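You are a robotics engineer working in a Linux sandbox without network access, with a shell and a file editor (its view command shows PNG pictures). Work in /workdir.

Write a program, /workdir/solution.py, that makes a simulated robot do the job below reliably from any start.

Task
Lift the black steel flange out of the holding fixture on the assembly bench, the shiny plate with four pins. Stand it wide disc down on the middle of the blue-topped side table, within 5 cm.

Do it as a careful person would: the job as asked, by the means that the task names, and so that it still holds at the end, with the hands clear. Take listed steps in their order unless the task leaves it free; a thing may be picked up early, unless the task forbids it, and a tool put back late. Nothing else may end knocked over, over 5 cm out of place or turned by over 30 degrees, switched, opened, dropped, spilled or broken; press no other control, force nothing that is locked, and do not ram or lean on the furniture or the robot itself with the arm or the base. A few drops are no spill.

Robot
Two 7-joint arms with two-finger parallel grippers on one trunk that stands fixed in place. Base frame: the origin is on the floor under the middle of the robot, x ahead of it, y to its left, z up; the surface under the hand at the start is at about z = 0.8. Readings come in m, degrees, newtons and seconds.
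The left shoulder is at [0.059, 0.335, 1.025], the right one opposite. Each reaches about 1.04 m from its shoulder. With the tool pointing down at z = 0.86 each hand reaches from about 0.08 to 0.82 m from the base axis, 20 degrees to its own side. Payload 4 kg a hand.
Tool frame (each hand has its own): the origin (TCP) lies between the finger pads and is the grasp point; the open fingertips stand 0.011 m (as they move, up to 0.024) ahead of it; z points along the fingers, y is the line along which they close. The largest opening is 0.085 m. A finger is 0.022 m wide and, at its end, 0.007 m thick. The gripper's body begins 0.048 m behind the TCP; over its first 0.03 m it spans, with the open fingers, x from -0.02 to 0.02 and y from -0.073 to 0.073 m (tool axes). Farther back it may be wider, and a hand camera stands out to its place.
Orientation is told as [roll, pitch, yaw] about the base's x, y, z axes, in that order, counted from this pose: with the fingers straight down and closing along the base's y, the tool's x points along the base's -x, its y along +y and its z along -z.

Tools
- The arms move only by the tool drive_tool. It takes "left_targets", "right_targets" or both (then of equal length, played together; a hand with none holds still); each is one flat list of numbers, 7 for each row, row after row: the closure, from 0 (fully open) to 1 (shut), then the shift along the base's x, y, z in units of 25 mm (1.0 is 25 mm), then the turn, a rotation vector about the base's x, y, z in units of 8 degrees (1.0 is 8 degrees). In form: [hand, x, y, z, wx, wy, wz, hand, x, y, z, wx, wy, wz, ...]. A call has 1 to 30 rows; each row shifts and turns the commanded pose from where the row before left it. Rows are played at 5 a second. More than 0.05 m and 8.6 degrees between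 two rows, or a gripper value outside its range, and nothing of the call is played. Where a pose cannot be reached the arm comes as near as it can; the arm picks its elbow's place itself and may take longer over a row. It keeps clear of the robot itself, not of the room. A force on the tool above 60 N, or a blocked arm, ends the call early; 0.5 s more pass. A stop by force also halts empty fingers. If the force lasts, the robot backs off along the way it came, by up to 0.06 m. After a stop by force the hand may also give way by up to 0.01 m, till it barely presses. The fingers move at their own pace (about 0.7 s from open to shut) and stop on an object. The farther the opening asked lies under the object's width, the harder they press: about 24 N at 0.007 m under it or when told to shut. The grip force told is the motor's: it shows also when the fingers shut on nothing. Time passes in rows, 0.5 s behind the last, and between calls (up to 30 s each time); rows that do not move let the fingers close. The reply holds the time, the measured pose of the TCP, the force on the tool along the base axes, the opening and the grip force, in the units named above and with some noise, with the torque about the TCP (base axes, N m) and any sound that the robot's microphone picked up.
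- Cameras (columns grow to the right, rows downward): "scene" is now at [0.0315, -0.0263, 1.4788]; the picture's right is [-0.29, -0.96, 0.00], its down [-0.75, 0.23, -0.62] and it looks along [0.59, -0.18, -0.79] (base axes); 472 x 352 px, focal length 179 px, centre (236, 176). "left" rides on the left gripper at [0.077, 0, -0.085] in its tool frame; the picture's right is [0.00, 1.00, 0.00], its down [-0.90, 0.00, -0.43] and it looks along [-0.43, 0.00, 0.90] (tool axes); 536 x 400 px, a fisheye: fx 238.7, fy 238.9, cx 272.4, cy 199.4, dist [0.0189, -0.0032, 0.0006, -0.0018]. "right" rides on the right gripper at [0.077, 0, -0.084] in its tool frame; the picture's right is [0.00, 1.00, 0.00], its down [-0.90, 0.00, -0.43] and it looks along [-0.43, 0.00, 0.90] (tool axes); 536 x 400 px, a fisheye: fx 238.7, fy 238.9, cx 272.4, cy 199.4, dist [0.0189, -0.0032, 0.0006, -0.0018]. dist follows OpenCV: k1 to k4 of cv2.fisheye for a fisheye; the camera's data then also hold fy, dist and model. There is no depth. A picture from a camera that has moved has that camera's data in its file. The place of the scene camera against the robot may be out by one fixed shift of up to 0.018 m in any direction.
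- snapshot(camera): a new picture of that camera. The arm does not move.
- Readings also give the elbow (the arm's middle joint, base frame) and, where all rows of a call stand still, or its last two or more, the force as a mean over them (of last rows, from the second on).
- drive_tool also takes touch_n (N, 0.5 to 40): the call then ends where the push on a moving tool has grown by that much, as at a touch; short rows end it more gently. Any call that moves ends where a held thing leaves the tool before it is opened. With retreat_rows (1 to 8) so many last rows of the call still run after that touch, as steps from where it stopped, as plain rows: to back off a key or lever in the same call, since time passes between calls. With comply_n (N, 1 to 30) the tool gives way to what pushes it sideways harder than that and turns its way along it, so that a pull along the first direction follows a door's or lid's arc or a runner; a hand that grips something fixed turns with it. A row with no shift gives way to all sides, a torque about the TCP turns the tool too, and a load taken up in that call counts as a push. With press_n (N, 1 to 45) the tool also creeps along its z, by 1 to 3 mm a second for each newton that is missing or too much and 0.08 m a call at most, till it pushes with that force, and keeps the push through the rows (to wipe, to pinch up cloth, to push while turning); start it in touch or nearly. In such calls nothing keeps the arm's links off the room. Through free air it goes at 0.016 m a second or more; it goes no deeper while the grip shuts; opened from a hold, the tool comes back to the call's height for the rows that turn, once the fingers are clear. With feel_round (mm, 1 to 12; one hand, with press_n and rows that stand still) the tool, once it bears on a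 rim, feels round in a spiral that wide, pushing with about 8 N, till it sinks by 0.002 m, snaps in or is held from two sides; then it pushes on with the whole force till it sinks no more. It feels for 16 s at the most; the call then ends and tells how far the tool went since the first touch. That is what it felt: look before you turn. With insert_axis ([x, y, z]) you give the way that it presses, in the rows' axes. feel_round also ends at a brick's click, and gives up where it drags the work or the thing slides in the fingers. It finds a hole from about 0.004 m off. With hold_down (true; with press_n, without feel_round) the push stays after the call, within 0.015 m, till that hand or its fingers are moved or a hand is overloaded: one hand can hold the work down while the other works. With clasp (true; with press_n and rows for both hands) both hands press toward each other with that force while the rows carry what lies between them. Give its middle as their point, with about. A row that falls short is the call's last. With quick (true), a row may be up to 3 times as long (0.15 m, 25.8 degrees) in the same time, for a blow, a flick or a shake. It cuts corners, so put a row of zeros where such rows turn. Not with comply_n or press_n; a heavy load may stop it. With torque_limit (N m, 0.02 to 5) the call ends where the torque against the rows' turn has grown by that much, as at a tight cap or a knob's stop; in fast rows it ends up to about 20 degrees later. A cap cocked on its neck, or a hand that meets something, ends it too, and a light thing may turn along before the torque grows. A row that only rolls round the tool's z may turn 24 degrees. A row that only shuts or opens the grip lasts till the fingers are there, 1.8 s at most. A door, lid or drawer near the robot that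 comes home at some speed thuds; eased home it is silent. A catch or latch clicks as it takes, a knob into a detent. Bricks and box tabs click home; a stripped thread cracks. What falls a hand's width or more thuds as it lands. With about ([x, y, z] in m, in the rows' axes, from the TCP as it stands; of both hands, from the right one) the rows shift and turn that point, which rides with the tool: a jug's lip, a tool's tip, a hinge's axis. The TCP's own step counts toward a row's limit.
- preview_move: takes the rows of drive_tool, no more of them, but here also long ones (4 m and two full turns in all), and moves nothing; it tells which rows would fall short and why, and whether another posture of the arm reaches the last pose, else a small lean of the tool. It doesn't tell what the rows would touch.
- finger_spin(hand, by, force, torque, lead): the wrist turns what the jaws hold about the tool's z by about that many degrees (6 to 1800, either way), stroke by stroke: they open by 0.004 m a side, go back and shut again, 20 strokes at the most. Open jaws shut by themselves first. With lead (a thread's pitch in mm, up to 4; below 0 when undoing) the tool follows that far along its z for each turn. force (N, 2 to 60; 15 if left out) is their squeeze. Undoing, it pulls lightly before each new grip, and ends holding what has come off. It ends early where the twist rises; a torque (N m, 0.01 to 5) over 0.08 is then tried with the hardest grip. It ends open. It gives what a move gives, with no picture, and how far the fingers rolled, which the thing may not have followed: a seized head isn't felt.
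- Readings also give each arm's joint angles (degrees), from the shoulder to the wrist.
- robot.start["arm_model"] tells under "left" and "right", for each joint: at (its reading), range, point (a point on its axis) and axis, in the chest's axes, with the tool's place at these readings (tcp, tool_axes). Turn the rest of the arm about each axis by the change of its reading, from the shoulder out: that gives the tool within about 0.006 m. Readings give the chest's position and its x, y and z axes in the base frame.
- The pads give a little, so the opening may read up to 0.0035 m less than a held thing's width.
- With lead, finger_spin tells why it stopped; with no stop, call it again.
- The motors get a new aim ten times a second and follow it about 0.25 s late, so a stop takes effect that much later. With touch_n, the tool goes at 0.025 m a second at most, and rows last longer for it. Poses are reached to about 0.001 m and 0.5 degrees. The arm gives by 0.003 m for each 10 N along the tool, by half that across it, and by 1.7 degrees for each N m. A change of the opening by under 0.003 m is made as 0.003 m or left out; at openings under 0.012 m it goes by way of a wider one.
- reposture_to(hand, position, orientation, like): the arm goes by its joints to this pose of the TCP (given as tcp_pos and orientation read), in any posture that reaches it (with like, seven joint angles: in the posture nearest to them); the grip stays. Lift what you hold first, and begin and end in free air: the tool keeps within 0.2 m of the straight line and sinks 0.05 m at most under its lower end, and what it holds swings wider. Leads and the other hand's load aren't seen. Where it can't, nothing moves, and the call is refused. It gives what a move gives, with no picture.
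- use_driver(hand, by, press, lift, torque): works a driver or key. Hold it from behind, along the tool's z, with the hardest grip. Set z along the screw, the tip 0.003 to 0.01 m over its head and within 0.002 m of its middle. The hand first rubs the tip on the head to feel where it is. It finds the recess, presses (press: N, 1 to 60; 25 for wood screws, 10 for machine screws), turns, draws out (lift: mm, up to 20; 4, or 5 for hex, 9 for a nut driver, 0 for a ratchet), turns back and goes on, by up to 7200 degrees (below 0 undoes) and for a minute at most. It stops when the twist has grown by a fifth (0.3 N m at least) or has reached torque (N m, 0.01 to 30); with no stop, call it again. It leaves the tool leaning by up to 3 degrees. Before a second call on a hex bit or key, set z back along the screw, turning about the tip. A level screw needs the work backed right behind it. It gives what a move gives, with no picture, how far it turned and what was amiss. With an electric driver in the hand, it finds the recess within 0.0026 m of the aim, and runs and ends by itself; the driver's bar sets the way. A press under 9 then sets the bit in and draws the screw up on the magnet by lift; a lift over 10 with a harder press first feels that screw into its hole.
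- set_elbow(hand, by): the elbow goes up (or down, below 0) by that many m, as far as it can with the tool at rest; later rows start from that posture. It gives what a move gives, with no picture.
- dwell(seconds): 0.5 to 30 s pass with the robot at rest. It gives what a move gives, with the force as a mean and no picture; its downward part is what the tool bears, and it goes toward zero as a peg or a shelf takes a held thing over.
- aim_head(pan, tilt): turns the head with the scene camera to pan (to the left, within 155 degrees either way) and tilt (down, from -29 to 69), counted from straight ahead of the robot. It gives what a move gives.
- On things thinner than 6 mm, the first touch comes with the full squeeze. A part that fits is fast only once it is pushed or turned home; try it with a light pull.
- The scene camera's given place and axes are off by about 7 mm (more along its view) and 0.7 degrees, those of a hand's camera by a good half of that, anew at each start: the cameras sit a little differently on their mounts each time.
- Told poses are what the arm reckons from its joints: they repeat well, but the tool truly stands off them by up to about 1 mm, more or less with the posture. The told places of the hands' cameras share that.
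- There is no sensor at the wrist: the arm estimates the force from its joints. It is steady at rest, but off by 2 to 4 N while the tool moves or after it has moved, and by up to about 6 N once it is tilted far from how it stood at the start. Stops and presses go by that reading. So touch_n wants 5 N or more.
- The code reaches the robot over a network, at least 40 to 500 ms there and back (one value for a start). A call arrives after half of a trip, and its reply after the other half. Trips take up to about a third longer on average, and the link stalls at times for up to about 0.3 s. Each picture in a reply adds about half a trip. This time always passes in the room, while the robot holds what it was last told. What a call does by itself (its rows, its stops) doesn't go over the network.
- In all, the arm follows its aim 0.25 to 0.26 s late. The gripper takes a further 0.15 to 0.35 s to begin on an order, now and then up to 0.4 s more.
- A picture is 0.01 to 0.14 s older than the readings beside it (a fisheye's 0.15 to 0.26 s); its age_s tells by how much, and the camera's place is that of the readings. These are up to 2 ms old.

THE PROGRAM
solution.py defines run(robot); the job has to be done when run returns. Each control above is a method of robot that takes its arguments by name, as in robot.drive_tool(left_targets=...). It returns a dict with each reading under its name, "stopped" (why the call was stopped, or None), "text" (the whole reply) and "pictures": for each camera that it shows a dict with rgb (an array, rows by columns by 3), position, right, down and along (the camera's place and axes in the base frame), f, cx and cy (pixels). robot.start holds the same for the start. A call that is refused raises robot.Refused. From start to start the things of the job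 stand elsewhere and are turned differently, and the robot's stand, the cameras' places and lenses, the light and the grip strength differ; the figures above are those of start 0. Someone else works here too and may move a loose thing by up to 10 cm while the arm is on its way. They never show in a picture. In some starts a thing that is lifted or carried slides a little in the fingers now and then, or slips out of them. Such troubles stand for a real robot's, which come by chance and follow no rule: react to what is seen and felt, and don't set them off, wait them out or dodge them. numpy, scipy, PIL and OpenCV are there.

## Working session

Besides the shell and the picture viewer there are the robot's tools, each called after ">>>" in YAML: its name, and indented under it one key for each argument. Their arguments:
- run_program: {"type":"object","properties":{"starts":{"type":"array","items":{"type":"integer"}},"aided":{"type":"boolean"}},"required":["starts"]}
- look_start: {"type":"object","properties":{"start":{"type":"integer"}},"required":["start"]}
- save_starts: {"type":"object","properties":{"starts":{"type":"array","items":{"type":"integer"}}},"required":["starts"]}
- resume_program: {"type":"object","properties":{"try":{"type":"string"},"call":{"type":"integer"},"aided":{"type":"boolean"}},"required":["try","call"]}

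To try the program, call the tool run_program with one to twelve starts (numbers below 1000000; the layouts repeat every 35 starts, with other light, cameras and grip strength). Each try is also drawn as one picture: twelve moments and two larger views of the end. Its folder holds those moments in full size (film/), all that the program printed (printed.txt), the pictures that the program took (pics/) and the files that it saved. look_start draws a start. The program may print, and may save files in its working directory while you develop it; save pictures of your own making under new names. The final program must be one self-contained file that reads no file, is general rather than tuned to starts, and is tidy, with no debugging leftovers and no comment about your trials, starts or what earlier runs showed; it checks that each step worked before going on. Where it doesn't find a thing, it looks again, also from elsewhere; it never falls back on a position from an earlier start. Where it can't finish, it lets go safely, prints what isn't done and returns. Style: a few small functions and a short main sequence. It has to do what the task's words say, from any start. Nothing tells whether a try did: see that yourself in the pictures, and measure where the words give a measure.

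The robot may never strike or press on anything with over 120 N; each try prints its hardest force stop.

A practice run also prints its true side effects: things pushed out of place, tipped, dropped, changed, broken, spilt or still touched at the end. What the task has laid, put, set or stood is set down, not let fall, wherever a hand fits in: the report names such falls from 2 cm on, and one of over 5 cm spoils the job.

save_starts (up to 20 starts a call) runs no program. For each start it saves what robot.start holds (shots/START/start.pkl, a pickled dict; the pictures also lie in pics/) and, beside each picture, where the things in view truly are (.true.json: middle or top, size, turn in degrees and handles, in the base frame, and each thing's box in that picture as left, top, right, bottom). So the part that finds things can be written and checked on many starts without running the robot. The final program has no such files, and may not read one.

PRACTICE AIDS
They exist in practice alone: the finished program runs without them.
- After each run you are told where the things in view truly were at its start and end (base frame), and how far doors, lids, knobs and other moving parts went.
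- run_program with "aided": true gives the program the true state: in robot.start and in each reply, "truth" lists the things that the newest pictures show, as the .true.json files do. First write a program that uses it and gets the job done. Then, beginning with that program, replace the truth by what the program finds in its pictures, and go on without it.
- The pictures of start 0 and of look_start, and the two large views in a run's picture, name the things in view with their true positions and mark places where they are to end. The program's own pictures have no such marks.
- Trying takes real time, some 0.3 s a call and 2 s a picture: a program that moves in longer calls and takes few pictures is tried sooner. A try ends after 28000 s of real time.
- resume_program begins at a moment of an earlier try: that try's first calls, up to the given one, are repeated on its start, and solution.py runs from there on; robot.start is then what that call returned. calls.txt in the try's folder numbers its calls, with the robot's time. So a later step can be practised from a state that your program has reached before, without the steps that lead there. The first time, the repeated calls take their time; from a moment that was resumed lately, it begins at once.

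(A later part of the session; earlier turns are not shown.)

View /workdir/v/a.png

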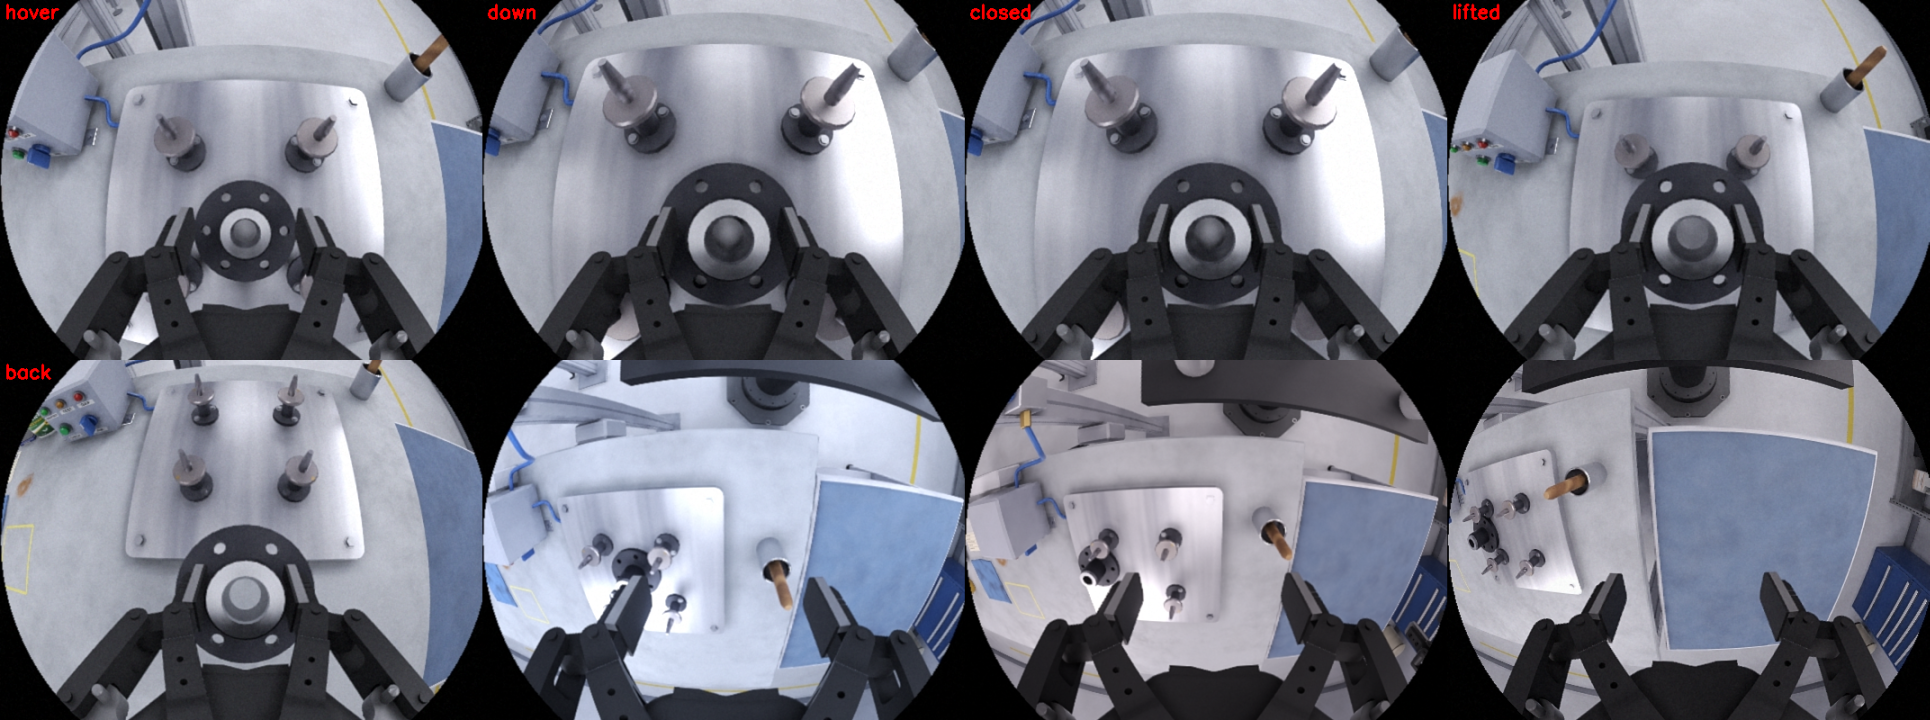

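```bash
cd /workdir; cat > solution.py <<'E'
import numpy as np, pickle
from scipy.spatial.transform import Rotation as Rot
R0=np.diag([-1.,1,-1]); UP=np.array([0,0,1.])
def tool(yaw,tilt):
    return Rot.from_euler('ZYZ',[yaw,-tilt,180],degrees=True).as_matrix()@R0
def unit(y): return np.array([np.cos(np.radians(y)),np.sin(np.radians(y)),0])
LOG=[];TRUTH={}
def note(r):
    for t in r.get('truth',[]): TRUTH[t['name']]=t
def flange(): return np.array(TRUTH['dark drive flange']['centre'])-UP*0.032
class Arm:
    def __init__(s,robot,h):
        s.robot=robot;s.h=h;s.side=1 if h=='left' else -1;s.r=robot.start;s.g=0
        s.S=np.array(robot.start['arm_model'][h]['point'][1])+robot.start['chest position']
        s.p,s.R=s.pose()
    def pose(s): return np.array(s.r[s.h+'_tcp_pos']), Rot.from_euler('xyz',s.r[s.h+'_orientation'],degrees=True).as_matrix()@R0
    def say(s,tag):
        r=s.r;h=s.h;note(r);f=TRUTH['dark drive flange']
        extra=[(k,r[k]) for k in r if not k.startswith(('left_','right_','chest','head','text','truth','pict','clock','stop','left joints','right joints'))]
        print(tag,h[0],r['clock'],(r['stopped'] or '')[:90],np.round((s.pose()[0]-s.p)*1000).astype(int),*[r[h+k] for k in('_tcp_pos','_wrist_force','_width','_finger_force')],[round(x) for x in r[h+'_joint angles']],f['centre'],f['tilt'],extra or '')
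    def go(s,p,R,tag,g=None,step=0.04,**kw):
        if g is not None: s.g=g
        d=np.array(p)-s.p; w=Rot.from_matrix(R@s.R.T).as_rotvec(degrees=True)
        n=int(min(30,max(1,np.ceil(np.linalg.norm(d)/step),np.ceil(np.linalg.norm(w)/7))))
        s.r=s.robot.drive_tool(**{s.h+'_targets':[float(x) for x in [s.g,*(d/n/0.025),*(w/n/8)]*n]},**kw)
        s.p,s.R=np.array(p),R; s.say(tag)
        if s.r['stopped']: s.p,s.R=s.pose()
        return not s.r['stopped']
    def snap(s,tag,cam=None):
        cam=cam or s.h
        q=s.robot.snapshot(camera=cam); note(q); LOG.append(dict(tag=tag,cam=cam,pic=q['pictures'][cam],r=s.r,truth=dict(TRUTH)))
    def yaw(s,p): d=p-s.S; return np.degrees(np.arctan2(d[1],d[0]))
    def repost(s,p,R,tag):
        s.r=s.robot.reposture_to(hand=s.h,position=list(map(float,p)),orientation=Rot.from_matrix(R@R0).as_euler('xyz',degrees=True).tolist(),like=[-s.side*s.yaw(p)-10,30,-15,70,10,60,0]); s.p,s.R=np.array(p),R; s.say(tag)
    def elbow(s,p,R,sw):
        W=p-0.31*R[:,2]-s.S; d=np.linalg.norm(W); u=W/d; a=(0.4208**2-0.3143**2+d*d)/(2*d)
        if d>0.72: return None
        side=np.cross(UP,u); side/=np.linalg.norm(side)
        return a*u+np.sqrt(0.4208**2-a*a)*(np.cos(np.radians(sw))*np.cross(u,side)+s.side*np.sin(np.radians(sw))*side)
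    def load(s,p,R,sw):
        E=s.elbow(p,R,sw)
        if E is None: return 99
        return 9.81*(1.98*E+1.96*(p-0.31*R[:,2]-s.S)+2.28*(p-s.S))[:2]@E[:2]/np.linalg.norm(E[:2])
    def park(s):
        y=s.side*10; s.go(s.S+0.45*unit(y)+UP*0.17,tool(y,15),'park',0,0.045)
    def held(s): return 0.04<s.r[s.h+'_width']<0.056
BOXES=np.array([[0.0135,0.05,-0.01,0.024],[0.0135,0.067,-0.09,-0.01],[0.02,0.045,-0.09,-0.025],[0.04,0.04,-0.3,-0.07]])
def clearance(p,R,pts):
    if not len(pts): return 1
    q=(pts-p)@R
    dx=np.maximum(abs(q[:,:1])-BOXES[:,0],0); dy=np.maximum(abs(q[:,1:2])-BOXES[:,1],0); dz=np.maximum(np.maximum(BOXES[:,2]-q[:,2:],q[:,2:]-BOXES[:,3]),0)
    return np.sqrt(dx*dx+dy*dy+dz*dz).min()
def plan(a,f,posts):
    ring=[0.023*unit(t)+UP*0.05 for t in range(0,360,30)]+[0.004*unit(t)+UP*z for t in range(0,360,90) for z in (0.06,0.07,0.08,0.091)]
    pts=np.array([q+r for q in posts for r in ring]).reshape(-1,3)
    y0=a.yaw(f); sw=70 if a.load(f+UP*0.045,tool(y0,20),10)>30 else 10
    best=None
    for dy in range(-40,41,4):
        for tilt in range(15,56,2):
            R=tool(y0+dy,tilt)
            for z in (0.043,0.047,0.051,0.055,0.058):
                p=f+UP*z; L=max(a.load(p,R,sw),a.load(p+UP*0.12,R,sw)); c=clearance(p,R,pts)
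                cost=tilt/10+abs(dy)/40+(z-0.043)*150+max(0,L-32.5)*1.5+max(0,L-33.6)*10+max(0,0.012-c)*400
                if best is None or cost<best[0]: best=(cost,y0+dy,tilt,z,sw,L,c)
    print('plan',np.round(best,4)); return best[1:5]
def leg(a,goal,posts,first):
    f=flange(); y=a.yaw(f); near=np.linalg.norm((f-a.S)[:2])<0.6
    p,R=(f-0.06*unit(y)+UP*0.24,tool(y,15)) if near else (f-0.12*unit(y)+UP*0.24,tool(y,25))
    if first: a.repost(p,R,'look1')
    else: a.go(p,R,'look1',0,0.045)
    a.snap('look1')
    for k in range(3):
        f=flange(); ps=[q for q in posts if np.linalg.norm(q-f)<0.25]
        y,tilt,z,sw=plan(a,f,ps); R=tool(y,tilt)
        a.go(f+UP*0.135-0.03*unit(y),R,'look2',0); a.snap('look2')
        if np.linalg.norm(flange()-f)<0.005: break
    a.go(f+UP*0.115,R,'hover',0.22)
    if sw>10:
        a.r=a.robot.set_elbow(hand=a.h,by=float(a.elbow(a.p,R,sw)[2]+a.S[2]-a.r[a.h+'_elbow'][2])); a.say('elbow')
    a.snap('hover')
    if np.linalg.norm(flange()-f)>0.005: return False
    if not a.go(f+UP*z,R,'down',step=0.01,touch_n=10): return False
    a.snap('down')
    a.go(a.p,R,'close',1); a.snap('closed')
    if not a.held(): return False
    fx=f[2]>0.84
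    a.go(a.p+UP*0.018,R,'lift0',step=0.005); a.snap('lift0')
    if not a.held(): return False
    if ps:
        G=np.array([[i,j,0] for i in np.linspace(-.012,.012,13) for j in np.linspace(-.012,.012,13)])
        c=np.minimum(np.linalg.norm((f+G)[:,None,:2]-np.array(ps)[:,:2],axis=2).min(1),0.088)-0.1*np.linalg.norm(G,axis=1)
        a.go(a.p+G[c.argmax()],R,'centre',step=0.004)
        if not a.go(a.p+UP*0.1,R,'lift',step=0.008): return False
        a.snap('lifted')
    dy=y-a.yaw(f)
    C=[goal+[i,j,0] for i in np.arange(-0.2,0.21,0.02) for j in np.arange(-0.16,0.161,0.02)]
    zc=a.p[2]
    t=min(C,key=lambda t:np.linalg.norm(t-goal)+max(0,max(a.load(np.r_[t[:2],zz],tool(a.yaw(t),tilt),sw) for zz in (zc,0.85))-32.5))
    R=tool(a.yaw(t),tilt)
    if not a.go(np.r_[t[:2],zc],R,'carry',step=0.025): return False
    a.snap('carried')
    if fx and not a.go(t+UP*(z+0.035),R,'lower',step=0.02): return False
    a.go(t+UP*(z-0.015),R,'touch',step=0.003,touch_n=14)
    a.snap('set')
    a.go(a.p,R,'open',0)
    a.go(a.p+UP*0.1-0.03*unit(a.yaw(t)),R,'up'); a.snap('after')
    return True
def run(robot):
    note(robot.start)
    try:
        goal=np.array(TRUTH['side table']['top']); sg=np.sign(goal[1])
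        posts=[np.r_[goal[:2]-sg*np.array([0.15+i,0.67+j]),0.87] for i in(-.07,.07) for j in (-.07,.07)]
        L,Rr=Arm(robot,'left'),Arm(robot,'right')
        a2,a1=(Rr,L) if goal[1]<0 else (L,Rr)
        y=a2.yaw(goal)
        a2.repost(goal-0.1*unit(y)+UP*0.4,tool(y,25),'survey'); a2.snap('survey')
        a2.park()
        last=None
        for k in range(6):
            f=flange()
            if np.linalg.norm(f-goal)<0.02: break
            a=a2 if np.linalg.norm((f-a2.S)[:2])<0.7 and f[2]<0.83 else a1
            if last and last!=a: last.park()
            if not leg(a,goal,posts,last is None):
                a.snap('lost0'); a.go(a.p,a.R,'lostopen',0.1)
                a.go(a.p+UP*0.08,a.R,'lost',0); a.snap('lost'); a.snap('lostscene','scene')
                if TRUTH['dark drive flange']['tilt']>8 or flange()[2]<0.7: return
            last=a
        y=a.yaw(goal)
        a.go(goal-0.1*unit(y)+UP*0.3,tool(y,25),'end',0,0.045); a.snap('end'); a.snap('endscene','scene')
    finally:
        pickle.dump(LOG,open('log.pkl','wb'))
E
cp solution.py aided2.py
```

```text
(no output)
```

>>> run_program:
  starts: [0,1,3,5,7,8,9,12]
  aided: true

```text
start 0: the program ran to its end; ended at 78 s after 49 calls; force stops 0; side effects: none; picture: runs/008_start0/film.png
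truly, at the start (base frame, m): dark drive flange middle [0.686, 0.298, 0.902], turned 85.0 degrees; side table top [0.66, -0.37, 0.8], turned -90.0 degrees
truly, at the end (base frame, m): dark drive flange middle [0.663, -0.371, 0.832], turned 12.0 degrees; side table top [0.66, -0.37, 0.8], turned -90.0 degrees
truly, parts that move: air valve turns from 0 (shut) to 90 (open) degrees: 0 at the start, 0 to 0 on the way, 0 at the end; check button slides from 0 (shut) to 4 (open) mm: -0 at the start, -0 to -0 on the way, -0 at the end
.4615, -0.2101, 1.0312] [1.0, -1.3, -13.6] 0.0479 23.7 [40, 45, -33, 50, 26, 76, -12] [0.46, -0.211, 1.02] 1 
lower l 42.6  [1 0 1] [0.4609, -0.2101, 0.8789] [1.1, 0.2, -13.0] 0.0479 23.9 [39, 51, -31, 67, 31, 54, -19] [0.46, -0.211, 0.867] 0 
touch l 46.6 stopped in row 17 (left hand): the force on the tool changed by as much as was asked; the  [ 1  0 16] [0.4613, -0.2104, 0.8443] [-0.1, -0.7, -8.9] 0.0479 23.4 [39, 53, -30, 69, 32, 50, -20] [0.46, -0.211, 0.832] 0 
open l 49.4  [ 0  0 -3] [0.4613, -0.21, 0.8409] [0.9, -1.0, -0.6] 0.0851 0.1 [39, 53, -30, 70, 32, 49, -20] [0.46, -0.211, 0.832] 0 
up l 50.6  [ 0  1 -3] [0.4437, -0.1852, 0.9413] [0.9, 0.0, -2.4] 0.0851 0.0 [37, 44, -33, 70, 27, 58, -17] [0.46, -0.211, 0.832] 0 
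park l 54.5  [ 0  1 -2] [0.5014, 0.4146, 1.1925] [0.7, -1.2, -0.6] 0.0851 0.1 [-21, 8, -12, 73, 2, 84, 0] [0.46, -0.211, 0.832] 0 
look1 r 56.4  [-1  0  0] [0.402, -0.229, 1.0403] [1.1, 0.2, -1.0] 0.0851 0.1 [-25, -2, -38, 112, -3, 55, 5] [0.46, -0.211, 0.832] 0 
plan [ 1.5    17.2424 15.      0.043  10.     18.7321  1.    ]
look2 r 58.3  [-1  1  0] [0.4304, -0.2191, 0.9345] [0.9, -0.5, -0.2] 0.0851 0.0 [-16, 13, -37, 120, 14, 35, -13] [0.46, -0.211, 0.832] 0 
hover r 59.8  [0 1 0] [0.4596, -0.2105, 0.9153] [1.0, 0.1, -0.7] 0.0664 0.2 [-12, 19, -35, 118, 21, 33, -19] [0.46, -0.211, 0.832] 0 
down r 63.6  [-1  0  0] [0.4591, -0.2109, 0.8429] [0.8, 0.3, 1.1] 0.0661 0.0 [-2, 26, -23, 124, 31, 19, -29] [0.46, -0.211, 0.832] 0 
close r 65.8  [-1  0  1] [0.4593, -0.2112, 0.8437] [0.7, -2.1, 2.0] 0.0468 23.7 [-2, 26, -23, 124, 32, 20, -30] [0.46, -0.211, 0.832] 0 
lift0 r 67.5  [-1  0  1] [0.4594, -0.2108, 0.862] [0.5, 0.6, -13.2] 0.0465 23.3 [-5, 24, -27, 122, 28, 23, -27] [0.46, -0.211, 0.85] 0 
carry r 70.7  [-1  0 -1] [0.6589, -0.3703, 0.86] [0.3, 0.4, -12.8] 0.0465 23.1 [-18, 42, -23, 87, 24, 40, -18] [0.66, -0.371, 0.847] 0 
touch r 73.3 stopped in row 9 (right hand): the force on the tool changed by as much as was asked; the  [-1  0 17] [0.6589, -0.3702, 0.8448] [0.9, 1.0, -8.7] 0.0465 22.9 [-17, 43, -22, 88, 25, 38, -18] [0.66, -0.371, 0.833] 0 
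open r 74.9  [1 0 0] [0.6599, -0.3701, 0.8451] [1.2, 1.0, 1.0] 0.0851 0.0 [-17, 43, -22, 87, 24, 38, -18] [0.663, -0.371, 0.832] 0 
up r 76.1  [ 0 -1  0] [0.6294, -0.369, 0.9451] [1.2, 0.1, -0.4] 0.0851 0.2 [-20, 33, -26, 87, 19, 49, -14] [0.663, -0.371, 0.832] 0 
end r 77.9  [0 0 0] [0.5605, -0.3639, 1.1003] [0.1, 1.0, 0.3] 0.0851 0.0 [-30, 11, -30, 92, 8, 54, -6] [0.663, -0.371, 0.832] 0

start 1: the program ran to its end; ended at 79 s after 50 calls; force stops 0; side effects: none; picture: runs/008_start1/film.png
truly, at the start (base frame, m): dark drive flange middle [0.79, 0.25, 0.902], turned -90.0 degrees; side table top [0.66, -0.42, 0.8], turned -90.0 degrees
truly, at the end (base frame, m): dark drive flange middle [0.662, -0.418, 0.832], turned -160.0 degrees; side table top [0.66, -0.42, 0.8], turned -90.0 degrees
truly, parts that move: air valve turns from 0 (shut) to 90 (open) degrees: 0 at the start, 0 to 0 on the way, 0 at the end; check button slides from 0 (shut) to 4 (open) mm: -0 at the start, -0 to -0 on the way, -0 at the end
 [0.4793, -0.2613, 1.0319] [0.6, -1.6, -13.4] 0.048 30.2 [30, 60, -83, 55, 75, 78, -31] [0.48, -0.261, 1.021] 1 
lower l 44.5  [ 0 -1  0] [0.4798, -0.2615, 0.878] [-0.6, 0.2, -13.4] 0.048 30.1 [26, 69, -75, 70, 83, 63, -43] [0.48, -0.261, 0.867] 1 
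touch l 48.4 stopped in row 17 (left hand): the force on the tool changed by as much as was asked; the  [-1 -1 15] [0.4794, -0.2606, 0.8434] [0.6, -0.8, -7.8] 0.048 29.5 [26, 72, -74, 72, 86, 60, -45] [0.48, -0.26, 0.833] 0 
open l 51.4  [ 0 -1 -1] [0.4797, -0.2611, 0.8421] [-0.2, -0.2, 0.2] 0.085 0.0 [26, 71, -73, 72, 86, 60, -46] [0.48, -0.26, 0.832] 0 
up l 52.7  [ 0  0 -2] [0.4616, -0.2364, 0.9418] [-0.2, -1.7, -1.1] 0.085 0.1 [24, 63, -79, 74, 79, 68, -43] [0.48, -0.26, 0.832] 0 
park l 57.3  [ 0  0 -2] [0.5011, 0.413, 1.193] [0.7, -0.7, -2.1] 0.085 0.0 [-58, 38, -105, 72, 51, 102, -39] [0.48, -0.26, 0.832] 0 
look1 r 59.0  [-1  0  0] [0.4203, -0.2705, 1.0402] [-0.6, 0.8, 1.5] 0.085 0.0 [-28, -1, -36, 110, -1, 55, 2] [0.48, -0.26, 0.832] 0 
plan [ 1.5     9.9825 15.      0.043  10.     19.2818  1.    ]
look2 r 60.7  [-1  1  0] [0.4499, -0.2647, 0.935] [0.6, 1.7, 0.5] 0.085 0.0 [-20, 13, -34, 119, 15, 35, -14] [0.48, -0.26, 0.832] 0 
hover r 62.0  [0 0 0] [0.4797, -0.2601, 0.9153] [-0.5, 1.0, 0.2] 0.0659 0.0 [-15, 19, -31, 116, 20, 33, -19] [0.48, -0.26, 0.832] 0 
down r 65.5  [0 0 0] [0.4798, -0.26, 0.8428] [-0.9, 0.8, 2.2] 0.0659 0.0 [-7, 27, -22, 122, 32, 20, -30] [0.48, -0.26, 0.832] 0 
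close r 67.5  [ 0 -1  0] [0.4796, -0.2605, 0.8431] [-1.3, -0.7, 1.5] 0.048 29.9 [-7, 27, -22, 122, 31, 20, -30] [0.48, -0.26, 0.832] 0 
lift0 r 68.9  [ 0 -1  1] [0.4797, -0.2605, 0.8615] [-0.4, 1.8, -13.0] 0.048 29.5 [-11, 25, -26, 121, 28, 24, -27] [0.48, -0.259, 0.85] 1 
carry r 71.7  [-1 -1 -1] [0.6587, -0.4207, 0.86] [-1.2, 1.1, -12.1] 0.048 29.3 [-22, 43, -23, 86, 24, 41, -18] [0.66, -0.419, 0.849] 1 
touch r 74.3 stopped in row 10 (right hand): the force on the tool changed by as much as was asked; the [ 0  0 15] [0.6596, -0.4198, 0.8435] [0.9, 0.8, -7.0] 0.048 29.6 [-21, 44, -22, 87, 25, 38, -19] [0.661, -0.418, 0.833] 0 
open r 76.5  [ 1 -1  0] [0.6603, -0.4203, 0.8439] [-0.2, 0.7, 1.9] 0.085 0.0 [-22, 44, -22, 86, 24, 39, -18] [0.662, -0.418, 0.832] 0 
up r 77.7  [ 0 -1  1] [0.6303, -0.4162, 0.9441] [0.5, 1.3, 0.4] 0.085 0.2 [-25, 34, -26, 85, 19, 50, -14] [0.662, -0.418, 0.832] 0 
end r 79.1  [-1  0  0] [0.5603, -0.4061, 1.0999] [-0.1, -0.4, 0.7] 0.085 0.0 [-34, 11, -30, 91, 8, 55, -6] [0.662, -0.418, 0.832] 0

start 3: the program ran to its end; ended at 101 s after 68 calls; force stops 0; side effects: none; picture: runs/008_start3/film.png
truly, at the start (base frame, m): dark drive flange middle [0.79, 0.3, 0.902], turned -90.0 degrees; side table top [0.66, -0.37, 0.8], turned -90.0 degrees
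truly, at the end (base frame, m): dark drive flange middle [0.658, -0.371, 0.832], turned 170.0 degrees; side table top [0.66, -0.37, 0.8], turned -90.0 degrees
truly, parts that move: air valve turns from 0 (shut) to 90 (open) degrees: 0 at the start, 0 to 0 on the way, 0 at the end; check button slides from 0 (shut) to 4 (open) mm: -0 at the start, -0 to -0 on the way, -0 at the end
1, 0.5] 0.0661 0.0 [-4, 31, -23, 114, 30, 25, -28] [0.519, -0.229, 0.832] 0 
close r 70.4  [-1  0  0] [0.5185, -0.2289, 0.8434] [0.1, -0.2, -0.4] 0.0464 27.5 [-4, 31, -23, 114, 30, 25, -28] [0.519, -0.229, 0.832] 0 
lift0 r 72.1  [0 0 0] [0.5188, -0.2293, 0.8605] [-0.7, -1.1, -14.1] 0.0464 28.0 [-6, 29, -25, 113, 28, 28, -26] [0.519, -0.229, 0.85] 0 
carry r 74.2 stopped in row 6 (right hand): the held thing left the tool; the commanded pose is now the [-37  38   2] [0.6233, -0.3318, 0.8631] [-0.3, 0.1, -0.9] 0.0 19.7 [-16, 38, -25, 94, 26, 37, -20] [0.573, -0.304, 0.832] 0 
lostopen r 76.2  [0 0 0] [0.6233, -0.3314, 0.8634] [0.3, 0.1, -0.3] 0.0768 0.0 [-16, 38, -24, 95, 26, 37, -21] [0.573, -0.304, 0.832] 0 
lost r 77.2  [0 0 0] [0.6231, -0.3322, 0.9433] [0.1, -0.5, -1.9] 0.0847 0.1 [-18, 32, -28, 88, 21, 48, -16] [0.573, -0.304, 0.832] 0 
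look1 r 79.4  [ 0  0 -1] [0.5126, -0.3062, 1.0394] [1.3, -0.7, -0.2] 0.0847 0.1 [-24, 13, -34, 98, 10, 57, -10] [0.573, -0.304, 0.832] 0 
plan [ 1.5     2.5448 15.      0.043  10.     23.656   1.    ]
look2 r 81.3  [0 0 0] [0.543, -0.3049, 0.9349] [-1.9, -0.3, 1.7] 0.0847 0.0 [-20, 24, -31, 104, 20, 41, -19] [0.573, -0.304, 0.832] 0 
hover r 83.0  [0 0 0] [0.573, -0.3044, 0.9145] [-1.6, -1.8, 0.1] 0.0667 0.1 [-17, 29, -28, 101, 23, 40, -20] [0.573, -0.304, 0.832] 0 
down r 86.8  [-1  0 -1] [0.5722, -0.3039, 0.8423] [-1.0, -1.7, 2.1] 0.0667 0.0 [-12, 35, -22, 106, 28, 29, -25] [0.573, -0.304, 0.832] 0 
close r 89.0  [0 0 0] [0.5727, -0.3041, 0.8427] [-1.4, -1.1, -0.7] 0.0481 27.2 [-12, 35, -22, 106, 28, 29, -25] [0.573, -0.304, 0.832] 0 
lift0 r 90.8  [ 0 -1 -1] [0.5726, -0.3045, 0.8601] [-0.6, -1.6, -15.2] 0.0481 27.5 [-13, 33, -24, 105, 26, 32, -24] [0.572, -0.305, 0.85] 0 
carry r 92.8  [3 0 7] [0.6627, -0.3705, 0.8677] [0.2, -1.1, -0.3] 0.0484 1.4 [-18, 42, -24, 86, 25, 41, -20] [0.66, -0.371, 0.832] 0 
touch r 94.6 stopped in row 4 (right hand): the force on the tool changed by as much as was asked; the  [ 0  0 34] [0.6596, -0.3703, 0.8618] [0.1, -1.2, -6.3] 0.0476 27.7 [-18, 42, -24, 86, 25, 41, -19] [0.658, -0.371, 0.833] 0 
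open r 97.1  [0 0 0] [0.66, -0.3706, 0.8623] [-1.4, -2.9, -0.2] 0.0853 0.1 [-18, 42, -24, 86, 25, 41, -19] [0.658, -0.371, 0.832] 0 
up r 98.4  [0 0 0] [0.6296, -0.3681, 0.962] [0.9, 0.0, -1.7] 0.0853 0.1 [-21, 32, -27, 85, 20, 52, -15] [0.658, -0.371, 0.832] 0 
end r 100.3  [0 0 0] [0.5601, -0.3627, 1.1004] [-1.1, -2.1, -0.1] 0.0853 0.0 [-30, 10, -32, 92, 9, 54, -8] [0.658, -0.371, 0.832] 0

start 5: the program ran to its end; ended at 141 s after 80 calls; force stops 0; side effects: none; picture: runs/008_start5/film.png
truly, at the start (base frame, m): dark drive flange middle [0.581, -0.405, 0.902], turned 106.0 degrees; side table top [0.74, 0.27, 0.8], turned 90.0 degrees; grease brush middle [0.536, -0.13, 0.936], turned 90.0 degrees; brush pot middle [0.536, -0.13, 0.89], turned 90.0 degrees
truly, at the end (base frame, m): dark drive flange middle [0.74, 0.27, 0.832], turned 175.0 degrees; side table top [0.74, 0.27, 0.8], turned 90.0 degrees; grease brush middle [0.522, -0.13, 0.936], turned 89.0 degrees; air valve middle [0.524, -0.705, 0.906], turned to 0.0 degrees (shut 0.0, open 90.0); brush pot middle [0.536, -0.13, 0.89], turned 90.0 degrees
truly, parts that move: air valve turns from 0 (shut) to 90 (open) degrees: 0 at the start, 0 to 0 on the way, 0 at the end; check button slides from 0 (shut) to 4 (open) mm: -0 at the start, -0 to -0 on the way, -0 at the end
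 l 92.4  [0 0 1] [0.5599, 0.111, 0.8624] [0.1, 0.1, -13.4] 0.0481 20.2 [18, 34, -9, 99, 10, 33, -8] [0.56, 0.111, 0.85] 0 
carry l 96.8  [0 1 1] [0.7201, 0.2706, 0.8624] [1.6, 1.2, -11.5] 0.0481 19.4 [2, 47, -5, 72, 5, 46, -3] [0.72, 0.271, 0.85] 0 
touch l 100.3 stopped in row 11 (left hand): the force on the tool changed by as much as was asked; the  [ 0  1 17] [0.7199, 0.2707, 0.8451] [-0.6, 0.9, -6.9] 0.0481 19.8 [2, 48, -5, 73, 5, 44, -3] [0.72, 0.27, 0.832] 0 
open l 104.1  [-1  0 -3] [0.719, 0.2705, 0.8417] [-0.2, 0.0, 0.8] 0.0853 0.1 [2, 48, -5, 73, 5, 43, -3] [0.72, 0.27, 0.832] 0 
up l 105.7  [-1  0 -2] [0.6894, 0.2734, 0.9426] [0.1, -0.1, 2.3] 0.0853 0.1 [2, 38, -6, 74, 4, 53, -2] [0.72, 0.27, 0.832] 0 
look1 l 108.0  [-1 -1 -3] [0.5996, 0.2809, 1.0374] [-0.7, 0.6, 0.5] 0.0853 0.0 [0, 16, -7, 94, 4, 44, -2] [0.72, 0.27, 0.832] 0 
plan [ 1.50000e+00 -5.59660e+00  1.50000e+01  4.30000e-02  7.00000e+01
  2.99892e+01  1.00000e+00]
look2 l 110.6  [ 0 -1 -2] [0.6901, 0.272, 0.9328] [0.2, 0.6, 1.7] 0.0853 0.0 [2, 39, -6, 74, 4, 52, -2] [0.72, 0.27, 0.832] 0 
hover l 112.8  [-1 -1 -3] [0.7193, 0.2695, 0.912] [-0.1, 1.2, -0.3] 0.0664 0.1 [2, 44, -5, 68, 4, 53, -2] [0.72, 0.27, 0.832] 0 
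elbow l 116.4  [ 0 -1 -3] [0.7196, 0.2695, 0.9116] [1.1, 0.5, -0.3] 0.0664 0.1 [-23, 65, -77, 67, 71, 77, -36] [0.72, 0.27, 0.832] 0 
down l 120.6  [ 0  0 -3] [0.7195, 0.2698, 0.8398] [1.7, -0.7, 0.3] 0.0664 0.1 [-24, 70, -74, 72, 76, 71, -41] [0.72, 0.27, 0.832] 0 
close l 123.2  [ 0  0 -3] [0.7199, 0.2701, 0.8403] [1.1, 0.7, 0.0] 0.0481 19.2 [-24, 70, -74, 72, 76, 71, -41] [0.72, 0.27, 0.832] 0 
lift0 l 126.2  [ 0  0 -3] [0.72, 0.2704, 0.8581] [0.0, -0.5, -11.8] 0.0481 19.9 [-23, 68, -75, 70, 74, 72, -39] [0.72, 0.27, 0.85] 0 
carry l 128.1  [-1  0 -3] [0.739, 0.2698, 0.8579] [1.0, 0.4, -11.7] 0.0481 20.5 [-21, 69, -74, 65, 74, 73, -36] [0.739, 0.27, 0.85] 0 
touch l 131.7 stopped in row 11 (left hand): the force on the tool changed by as much as was asked; the  [ 0  0 13] [0.7399, 0.2699, 0.8407] [1.9, -0.6, -6.2] 0.0481 19.7 [-22, 71, -74, 67, 75, 72, -38] [0.74, 0.27, 0.832] 0 
open l 135.5  [ 0  0 -1] [0.7399, 0.2698, 0.8394] [-0.4, 1.2, 0.6] 0.0853 0.2 [-21, 71, -74, 66, 75, 72, -37] [0.74, 0.27, 0.832] 0 
up l 137.0  [-1  0 -1] [0.7095, 0.2729, 0.9395] [-0.1, 0.0, -0.1] 0.0853 0.1 [-23, 62, -79, 67, 69, 80, -36] [0.74, 0.27, 0.832] 0 
end l 139.3  [ 0 -1 -2] [0.6401, 0.2785, 1.0978] [0.4, 0.2, 0.0] 0.0853 0.1 [-35, 46, -91, 77, 63, 81, -40] [0.74, 0.27, 0.832] 0

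start 7: the program ran to its end; ended at 91 s after 50 calls; force stops 0; side effects: none; picture: runs/008_start7/film.png
truly, at the start (base frame, m): dark drive flange middle [0.809, 0.285, 0.902], turned -179.0 degrees; side table top [0.66, -0.42, 0.8], turned -90.0 degrees
truly, at the end (base frame, m): dark drive flange middle [0.661, -0.421, 0.832], turned 127.0 degrees; side table top [0.66, -0.42, 0.8], turned -90.0 degrees
truly, parts that move: air valve turns from 0 (shut) to 90 (open) degrees: 0 at the start, 0 to 0 on the way, 0 at the end; check button slides from 0 (shut) to 4 (open) mm: -0 at the start, -0 to -0 on the way, -0 at the end
 0.0465 39.8 [31, 57, -79, 53, 71, 78, -30] [0.479, -0.261, 1.02] 2 
lower l 49.4  [-2  0  0] [0.4782, -0.2603, 0.8929] [1.5, -2.6, -13.6] 0.0465 39.7 [26, 67, -75, 70, 81, 64, -42] [0.478, -0.261, 0.866] 2 
touch l 53.4 stopped in row 17 (left hand): the force on the tool changed by as much as was asked; the  [-2  0 16] [0.478, -0.2598, 0.8589] [-0.8, -3.0, -9.2] 0.0465 39.9 [26, 69, -72, 72, 82, 60, -44] [0.478, -0.26, 0.833] 0 
open l 56.4  [ 1  0 -2] [0.4788, -0.26, 0.8569] [-0.1, -2.4, -2.2] 0.0851 0.0 [26, 69, -71, 72, 83, 60, -44] [0.478, -0.261, 0.832] 0 
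up l 57.8  [ 1  0 -2] [0.4621, -0.2349, 0.9568] [-0.1, -1.8, -3.3] 0.0851 0.1 [24, 60, -77, 72, 75, 67, -41] [0.478, -0.261, 0.832] 0 
park l 62.8  [ 1 -2 -2] [0.5035, 0.4114, 1.1923] [0.6, 0.4, 0.1] 0.0851 0.0 [-58, 38, -106, 71, 51, 102, -39] [0.478, -0.261, 0.832] 0 
look1 r 64.7  [-1  0  0] [0.4177, -0.2711, 1.0399] [-2.8, -1.2, 0.5] 0.0851 0.0 [-28, -1, -36, 111, -1, 55, 2] [0.478, -0.261, 0.832] 0 
plan [ 1.5    10.1023 15.      0.043  10.     18.904   1.    ]
look2 r 66.9  [-1  1  1] [0.4475, -0.2656, 0.9356] [0.3, -2.5, 0.3] 0.0851 0.1 [-20, 13, -34, 119, 14, 36, -13] [0.478, -0.261, 0.832] 0 
hover r 68.7  [-1  0  0] [0.4773, -0.2606, 0.915] [-2.3, -0.5, -0.3] 0.0665 0.0 [-15, 19, -31, 117, 19, 33, -18] [0.478, -0.261, 0.832] 0 
down r 72.7  [-1  1  0] [0.4775, -0.2603, 0.843] [-3.3, -0.6, -1.2] 0.0665 0.0 [-8, 27, -22, 122, 30, 20, -28] [0.478, -0.261, 0.832] 0 
close r 75.2  [-1  1  1] [0.4774, -0.2605, 0.8436] [-3.2, -0.9, -0.4] 0.0471 40.1 [-8, 27, -22, 122, 30, 20, -28] [0.478, -0.261, 0.832] 0 
lift0 r 77.1  [0 0 0] [0.4778, -0.2607, 0.8612] [-3.0, 0.0, -14.6] 0.0465 37.4 [-10, 25, -26, 121, 27, 24, -25] [0.478, -0.261, 0.849] 0 
carry r 81.1  [0 1 0] [0.66, -0.4193, 0.861] [-1.1, -1.2, -13.5] 0.0465 38.0 [-22, 42, -22, 86, 24, 41, -18] [0.66, -0.42, 0.849] 1 
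touch r 84.2 stopped in row 10 (right hand): the force on the tool changed by as much as was asked; the [ 0  0 17] [0.6596, -0.4197, 0.8449] [-1.1, -2.4, -6.6] 0.0465 37.4 [-21, 44, -21, 86, 24, 38, -18] [0.66, -0.42, 0.833] 0 
open r 86.8  [-1  1 -2] [0.659, -0.4192, 0.8425] [0.0, -1.5, -0.5] 0.0851 0.1 [-21, 44, -21, 86, 24, 39, -18] [0.661, -0.421, 0.832] 0 
up r 88.3  [ 0  0 -2] [0.6296, -0.4153, 0.9431] [-1.0, -3.6, 0.6] 0.0851 0.1 [-24, 33, -25, 86, 19, 50, -14] [0.661, -0.421, 0.832] 0 
end r 90.3  [-1  1 -2] [0.5604, -0.4054, 1.0979] [-3.2, -1.7, -0.8] 0.0851 0.1 [-32, 11, -29, 91, 9, 54, -7] [0.661, -0.421, 0.832] 0

start 8: the program ran to its end; ended at 135 s after 106 calls; force stops 0; side effects: none; picture: runs/008_start8/film.png
truly, at the start (base frame, m): dark drive flange middle [0.84, 0.35, 0.902], turned -90.0 degrees; side table top [0.71, -0.32, 0.8], turned -90.0 degrees
truly, at the end (base frame, m): dark drive flange middle [0.711, -0.32, 0.832], turned -164.0 degrees; side table top [0.71, -0.32, 0.8], turned -90.0 degrees
truly, parts that move: air valve turns from 0 (shut) to 90 (open) degrees: 0 at the start, 0 to 0 on the way, 0 at the end; check button slides from 0 (shut) to 4 (open) mm: -0 at the start, -0 to -0 on the way, -0 at the end
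4, 0.6] 0.0665 0.0 [-4, 43, -11, 86, 13, 37, -9] [0.668, -0.296, 0.832] 0 
close r 104.2  [-1  0  0] [0.6674, -0.2959, 0.8431] [-1.1, 0.0, 1.9] 0.048 24.8 [-4, 43, -11, 86, 13, 37, -9] [0.668, -0.296, 0.832] 0 
lift0 r 106.5  [ 0  0 -1] [0.6676, -0.2958, 0.8602] [-1.1, -0.2, -11.9] 0.048 25.3 [-4, 42, -12, 85, 12, 40, -9] [0.667, -0.296, 0.85] 0 
carry r 108.7 stopped in row 2 (right hand): the held thing left the tool; the commanded pose is now the [ 8 -1 13] [0.7182, -0.3214, 0.8743] [-0.5, -0.6, 1.0] 0.0 20.3 [-5, 45, -11, 74, 11, 45, -7] [0.685, -0.319, 0.832] 0 
lostopen r 111.2  [-2  0 -4] [0.7165, -0.3215, 0.8705] [-0.2, -1.2, 0.6] 0.0767 0.1 [-5, 46, -11, 75, 11, 44, -7] [0.685, -0.319, 0.832] 0 
lost r 112.7  [-2  0 -4] [0.7164, -0.3212, 0.9502] [0.1, -1.4, -0.7] 0.0853 0.0 [-6, 41, -12, 68, 10, 56, -6] [0.685, -0.319, 0.832] 0 
look1 r 114.6  [-2  0 -4] [0.5627, -0.3224, 1.0361] [-0.1, 0.0, -0.6] 0.0853 0.1 [-12, 12, -15, 101, 5, 42, -3] [0.685, -0.319, 0.832] 0 
plan [ 1.5     1.4365 15.      0.043  10.     29.8021  1.    ]
look2 r 116.6  [-1  0 -5] [0.6537, -0.3202, 0.9297] [-0.5, -2.1, 0.4] 0.0853 0.0 [-6, 35, -12, 83, 9, 48, -6] [0.685, -0.319, 0.832] 0 
hover r 118.1  [-2  0 -5] [0.6829, -0.3189, 0.9101] [-1.5, -0.9, -1.2] 0.0665 0.0 [-6, 40, -11, 78, 10, 48, -6] [0.685, -0.319, 0.832] 0 
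down r 121.7  [-2  0 -5] [0.6829, -0.319, 0.8381] [-0.4, -0.3, 0.6] 0.0665 0.1 [-5, 45, -10, 83, 11, 39, -7] [0.685, -0.319, 0.832] 0 
close r 123.8  [-2  0 -4] [0.6829, -0.3193, 0.8385] [-0.3, 0.1, 0.5] 0.0475 25.0 [-5, 45, -10, 83, 11, 39, -7] [0.685, -0.319, 0.832] 0 
lift0 r 125.4  [ -3   0 -10] [0.6825, -0.3193, 0.8509] [-1.3, -1.2, -13.0] 0.0475 23.9 [-6, 44, -11, 82, 12, 41, -8] [0.685, -0.319, 0.844] 0 
carry r 126.8  [-3  0 -6] [0.7071, -0.3198, 0.8546] [-2.3, -1.3, -11.7] 0.0473 24.0 [-5, 46, -11, 76, 12, 44, -7] [0.709, -0.32, 0.847] 1 
touch r 129.3 stopped in row 9 (right hand): the force on the tool changed by as much as was asked; the  [-2  0 16] [0.7082, -0.32, 0.8437] [-1.3, -0.8, -7.6] 0.0465 21.7 [-5, 47, -11, 76, 12, 43, -8] [0.711, -0.32, 0.832] 0 
open r 131.6  [0 0 0] [0.7083, -0.32, 0.8441] [-1.6, -0.7, 0.2] 0.0853 0.1 [-5, 47, -11, 77, 12, 42, -7] [0.711, -0.32, 0.832] 0 
up r 132.8  [-1  0 -1] [0.6777, -0.321, 0.9429] [-1.1, -0.7, -0.7] 0.0853 0.1 [-7, 37, -13, 77, 10, 52, -6] [0.711, -0.32, 0.832] 0 
end r 134.4  [0 0 0] [0.6099, -0.3223, 1.1001] [-2.0, -0.2, -0.3] 0.0853 0.1 [-11, 16, -15, 84, 5, 56, -3] [0.711, -0.32, 0.832] 0

start 9: the program ran to its end; ended at 85 s after 49 calls; force stops 0; side effects: none; picture: runs/008_start9/film.png
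truly, at the start (base frame, m): dark drive flange middle [0.54, -0.567, 0.902], turned -92.0 degrees; side table top [0.69, 0.22, 0.8], turned 90.0 degrees; grease brush middle [0.428, -0.18, 0.936], turned 90.0 degrees; brush pot middle [0.428, -0.18, 0.89], turned 90.0 degrees
truly, at the end (base frame, m): dark drive flange middle [0.69, 0.22, 0.832], turned -13.0 degrees; side table top [0.69, 0.22, 0.8], turned 90.0 degrees; grease brush middle [0.428, -0.18, 0.936], turned 90.0 degrees; brush pot middle [0.428, -0.18, 0.89], turned 90.0 degrees; air valve middle [0.473, -0.755, 0.906], turned to 0.0 degrees (shut 0.0, open 90.0)
truly, parts that move: air valve turns from 0 (shut) to 90 (open) degrees: 0 at the start, 0 to 0 on the way, 0 at the end; check button slides from 0 (shut) to 4 (open) mm: -0 at the start, -0 to -0 on the way, -0 at the end
 -16, 84, 8, 60, -5] [0.54, -0.573, 1.021] 0 
carry r 42.7  [ 1 -1  0] [0.5706, 0.0992, 1.0313] [3.4, -1.4, -11.0] 0.0476 29.5 [27, 44, -33, 51, 26, 75, -12] [0.57, 0.099, 1.021] 0 
lower r 46.0  [ 0 -1  0] [0.5699, 0.0992, 0.8779] [4.4, -1.9, -12.4] 0.0476 29.5 [25, 50, -31, 69, 30, 53, -19] [0.57, 0.099, 0.867] 0 
touch r 50.0 stopped in row 17 (right hand): the force on the tool changed by as much as was asked; the [ 0 -1 15] [0.5704, 0.0994, 0.843] [4.0, 0.5, -7.9] 0.0476 29.6 [26, 52, -29, 71, 31, 49, -20] [0.57, 0.099, 0.833] 0 
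open r 52.4  [-1  0 -2] [0.569, 0.0992, 0.8406] [3.5, -0.1, 1.1] 0.0852 0.1 [26, 52, -29, 72, 31, 48, -20] [0.57, 0.1, 0.832] 0 
up r 53.7  [-2  0 -1] [0.5459, 0.0798, 0.9415] [2.5, -0.2, 1.7] 0.0852 0.0 [24, 42, -32, 72, 27, 57, -18] [0.57, 0.1, 0.832] 0 
park r 57.3  [-1  0 -1] [0.497, -0.4103, 1.1934] [3.6, -1.0, -1.5] 0.0852 0.1 [-25, 8, -17, 73, 3, 84, -2] [0.57, 0.1, 0.832] 0 
look1 l 60.3  [0 2 1] [0.516, 0.1267, 1.0409] [0.1, 1.2, -1.2] 0.0852 0.0 [2, 19, -30, 89, 12, 60, -9] [0.57, 0.1, 0.832] 0 
plan [  1.5    -24.8153  15.       0.043   10.      26.3181   1.    ]
look2 l 62.9  [1 1 1] [0.5434, 0.1136, 0.9355] [1.4, 1.4, -1.4] 0.0852 0.0 [6, 29, -27, 96, 19, 44, -16] [0.57, 0.1, 0.832] 0 
hover l 64.6  [0 1 0] [0.5701, 0.1005, 0.9154] [1.5, 1.1, -1.8] 0.0664 0.1 [8, 34, -25, 92, 21, 44, -16] [0.57, 0.1, 0.832] 0 
down l 68.3  [0 0 0] [0.5704, 0.1004, 0.8432] [3.2, 0.5, -1.1] 0.0664 0.1 [11, 39, -21, 96, 24, 33, -20] [0.57, 0.1, 0.832] 0 
close l 70.6  [0 0 1] [0.5701, 0.1002, 0.8442] [3.3, -2.2, -0.5] 0.048 29.6 [11, 39, -21, 96, 24, 33, -20] [0.571, 0.1, 0.833] 0 
lift0 l 73.0  [0 0 1] [0.5701, 0.0996, 0.8621] [2.6, -0.3, -13.6] 0.048 29.5 [10, 38, -22, 95, 23, 36, -18] [0.57, 0.1, 0.85] 0 
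carry l 75.4  [-1  0  0] [0.6894, 0.2199, 0.8607] [0.8, 1.3, -14.6] 0.048 29.8 [-1, 46, -20, 78, 21, 45, -14] [0.69, 0.22, 0.849] 0 
touch l 78.3 stopped in row 10 (left hand): the force on the tool changed by as much as was asked; the  [ 0  0 16] [0.6895, 0.22, 0.8441] [3.8, 0.9, -8.9] 0.048 29.5 [-1, 47, -20, 78, 22, 43, -15] [0.69, 0.22, 0.833] 0 
open l 80.8  [ 0  0 -1] [0.6897, 0.22, 0.8432] [3.1, 0.2, -2.3] 0.0852 0.1 [-1, 47, -20, 78, 22, 42, -15] [0.69, 0.22, 0.832] 0 
up l 82.8  [ 0  0 -2] [0.66, 0.2255, 0.9422] [2.2, 0.6, -0.4] 0.0852 0.1 [-3, 37, -22, 78, 18, 53, -12] [0.69, 0.22, 0.832] 0 
end l 84.6  [ 0  0 -2] [0.5917, 0.2377, 1.0983] [2.5, 0.9, 0.4] 0.0852 0.1 [-10, 16, -26, 86, 10, 55, -7] [0.69, 0.22, 0.832] 0

start 12: the program ran to its end; ended at 86 s after 50 calls; force stops 0; side effects: none; picture: runs/008_start12/film.png
truly, at the start (base frame, m): dark drive flange middle [0.799, 0.369, 0.902], turned 90.0 degrees; side table top [0.66, -0.32, 0.8], turned -90.0 degrees
truly, at the end (base frame, m): dark drive flange middle [0.661, -0.319, 0.832], turned 26.0 degrees; side table top [0.66, -0.32, 0.8], turned -90.0 degrees
truly, parts that move: air valve turns from 0 (shut) to 90 (open) degrees: 0 at the start, 0 to 0 on the way, 0 at the end; check button slides from 0 (shut) to 4 (open) mm: -0 at the start, -0 to -0 on the way, -0 at the end
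.0309] [-0.3, 0.2, -11.7] 0.048 45.0 [25, 59, -80, 54, 72, 77, -30] [0.54, -0.219, 1.02] 0 
lower l 48.3  [-1  1  1] [0.5393, -0.2194, 0.8786] [0.3, 0.2, -11.1] 0.048 45.0 [21, 69, -75, 69, 83, 64, -42] [0.54, -0.219, 0.868] 0 
touch l 52.4 stopped in row 17 (left hand): the force on the tool changed by as much as was asked; the  [-1  0 15] [0.5388, -0.2196, 0.8426] [1.2, -0.7, -5.5] 0.048 44.5 [21, 71, -72, 71, 85, 60, -45] [0.539, -0.219, 0.833] 0 
open l 55.7  [ 1  0 -2] [0.5393, -0.2199, 0.8409] [-0.3, 0.3, 2.4] 0.0853 0.0 [21, 71, -72, 71, 85, 60, -44] [0.54, -0.219, 0.832] 0 
up l 57.0  [ 0  1 -2] [0.5193, -0.1962, 0.9409] [-1.5, -1.0, 0.8] 0.0853 0.0 [18, 62, -78, 72, 78, 67, -42] [0.54, -0.219, 0.832] 0 
park l 61.1  [ 0  1 -2] [0.5016, 0.4146, 1.1929] [-0.3, -0.4, 0.9] 0.0853 0.0 [-58, 38, -104, 71, 50, 102, -37] [0.54, -0.219, 0.832] 0 
look1 r 63.1  [-1  1  0] [0.4811, -0.232, 1.0396] [-0.8, -1.0, 0.7] 0.0853 0.0 [-19, 10, -38, 101, 9, 56, -7] [0.54, -0.219, 0.832] 0 
plan [ 1.5    13.6229 15.      0.043  10.     22.8442  1.    ]
look2 r 65.2  [-1  1  0] [0.5103, -0.2249, 0.9347] [0.6, -1.6, -0.9] 0.0853 0.1 [-13, 22, -34, 108, 21, 40, -18] [0.54, -0.219, 0.832] 0 
hover r 66.9  [0 1 0] [0.5396, -0.2182, 0.9147] [-0.5, -2.2, -0.3] 0.0664 0.0 [-9, 27, -31, 105, 24, 39, -20] [0.54, -0.219, 0.832] 0 
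down r 70.8  [0 1 0] [0.5399, -0.218, 0.8427] [0.8, 0.3, 1.3] 0.0664 0.1 [-4, 33, -24, 110, 30, 27, -26] [0.54, -0.219, 0.832] 0 
close r 73.1  [0 1 0] [0.5398, -0.2182, 0.8428] [0.1, 0.8, 0.6] 0.0476 44.6 [-4, 33, -24, 110, 30, 27, -26] [0.54, -0.218, 0.833] 0 
lift0 r 74.9  [-1  1 -1] [0.5392, -0.2183, 0.86] [1.0, -1.8, -12.5] 0.0476 44.2 [-5, 32, -26, 109, 28, 30, -25] [0.539, -0.219, 0.85] 0 
carry r 77.8  [-1  1  0] [0.659, -0.3188, 0.8606] [1.5, -0.2, -12.4] 0.0476 44.8 [-14, 42, -25, 87, 26, 41, -19] [0.659, -0.319, 0.85] 0 
touch r 80.7 stopped in row 10 (right hand): the force on the tool changed by as much as was asked; the [-1  1 15] [0.6589, -0.3187, 0.8427] [-0.3, -1.6, -6.4] 0.0476 44.7 [-13, 44, -23, 88, 27, 38, -20] [0.659, -0.319, 0.833] 0 
open r 82.4  [0 0 0] [0.6594, -0.319, 0.843] [-1.0, -0.6, -0.7] 0.0853 0.1 [-13, 44, -23, 88, 27, 38, -20] [0.661, -0.319, 0.832] 0 
up r 83.9  [ 0 -1  0] [0.629, -0.3205, 0.9429] [0.4, -2.2, -1.3] 0.0853 0.1 [-16, 33, -27, 87, 21, 49, -16] [0.661, -0.319, 0.832] 0 
end r 85.7  [ 0 -1 -1] [0.5603, -0.3234, 1.0993] [-1.5, -0.5, -0.2] 0.0853 0.1 [-26, 11, -33, 92, 9, 54, -7] [0.661, -0.319, 0.832] 0
```

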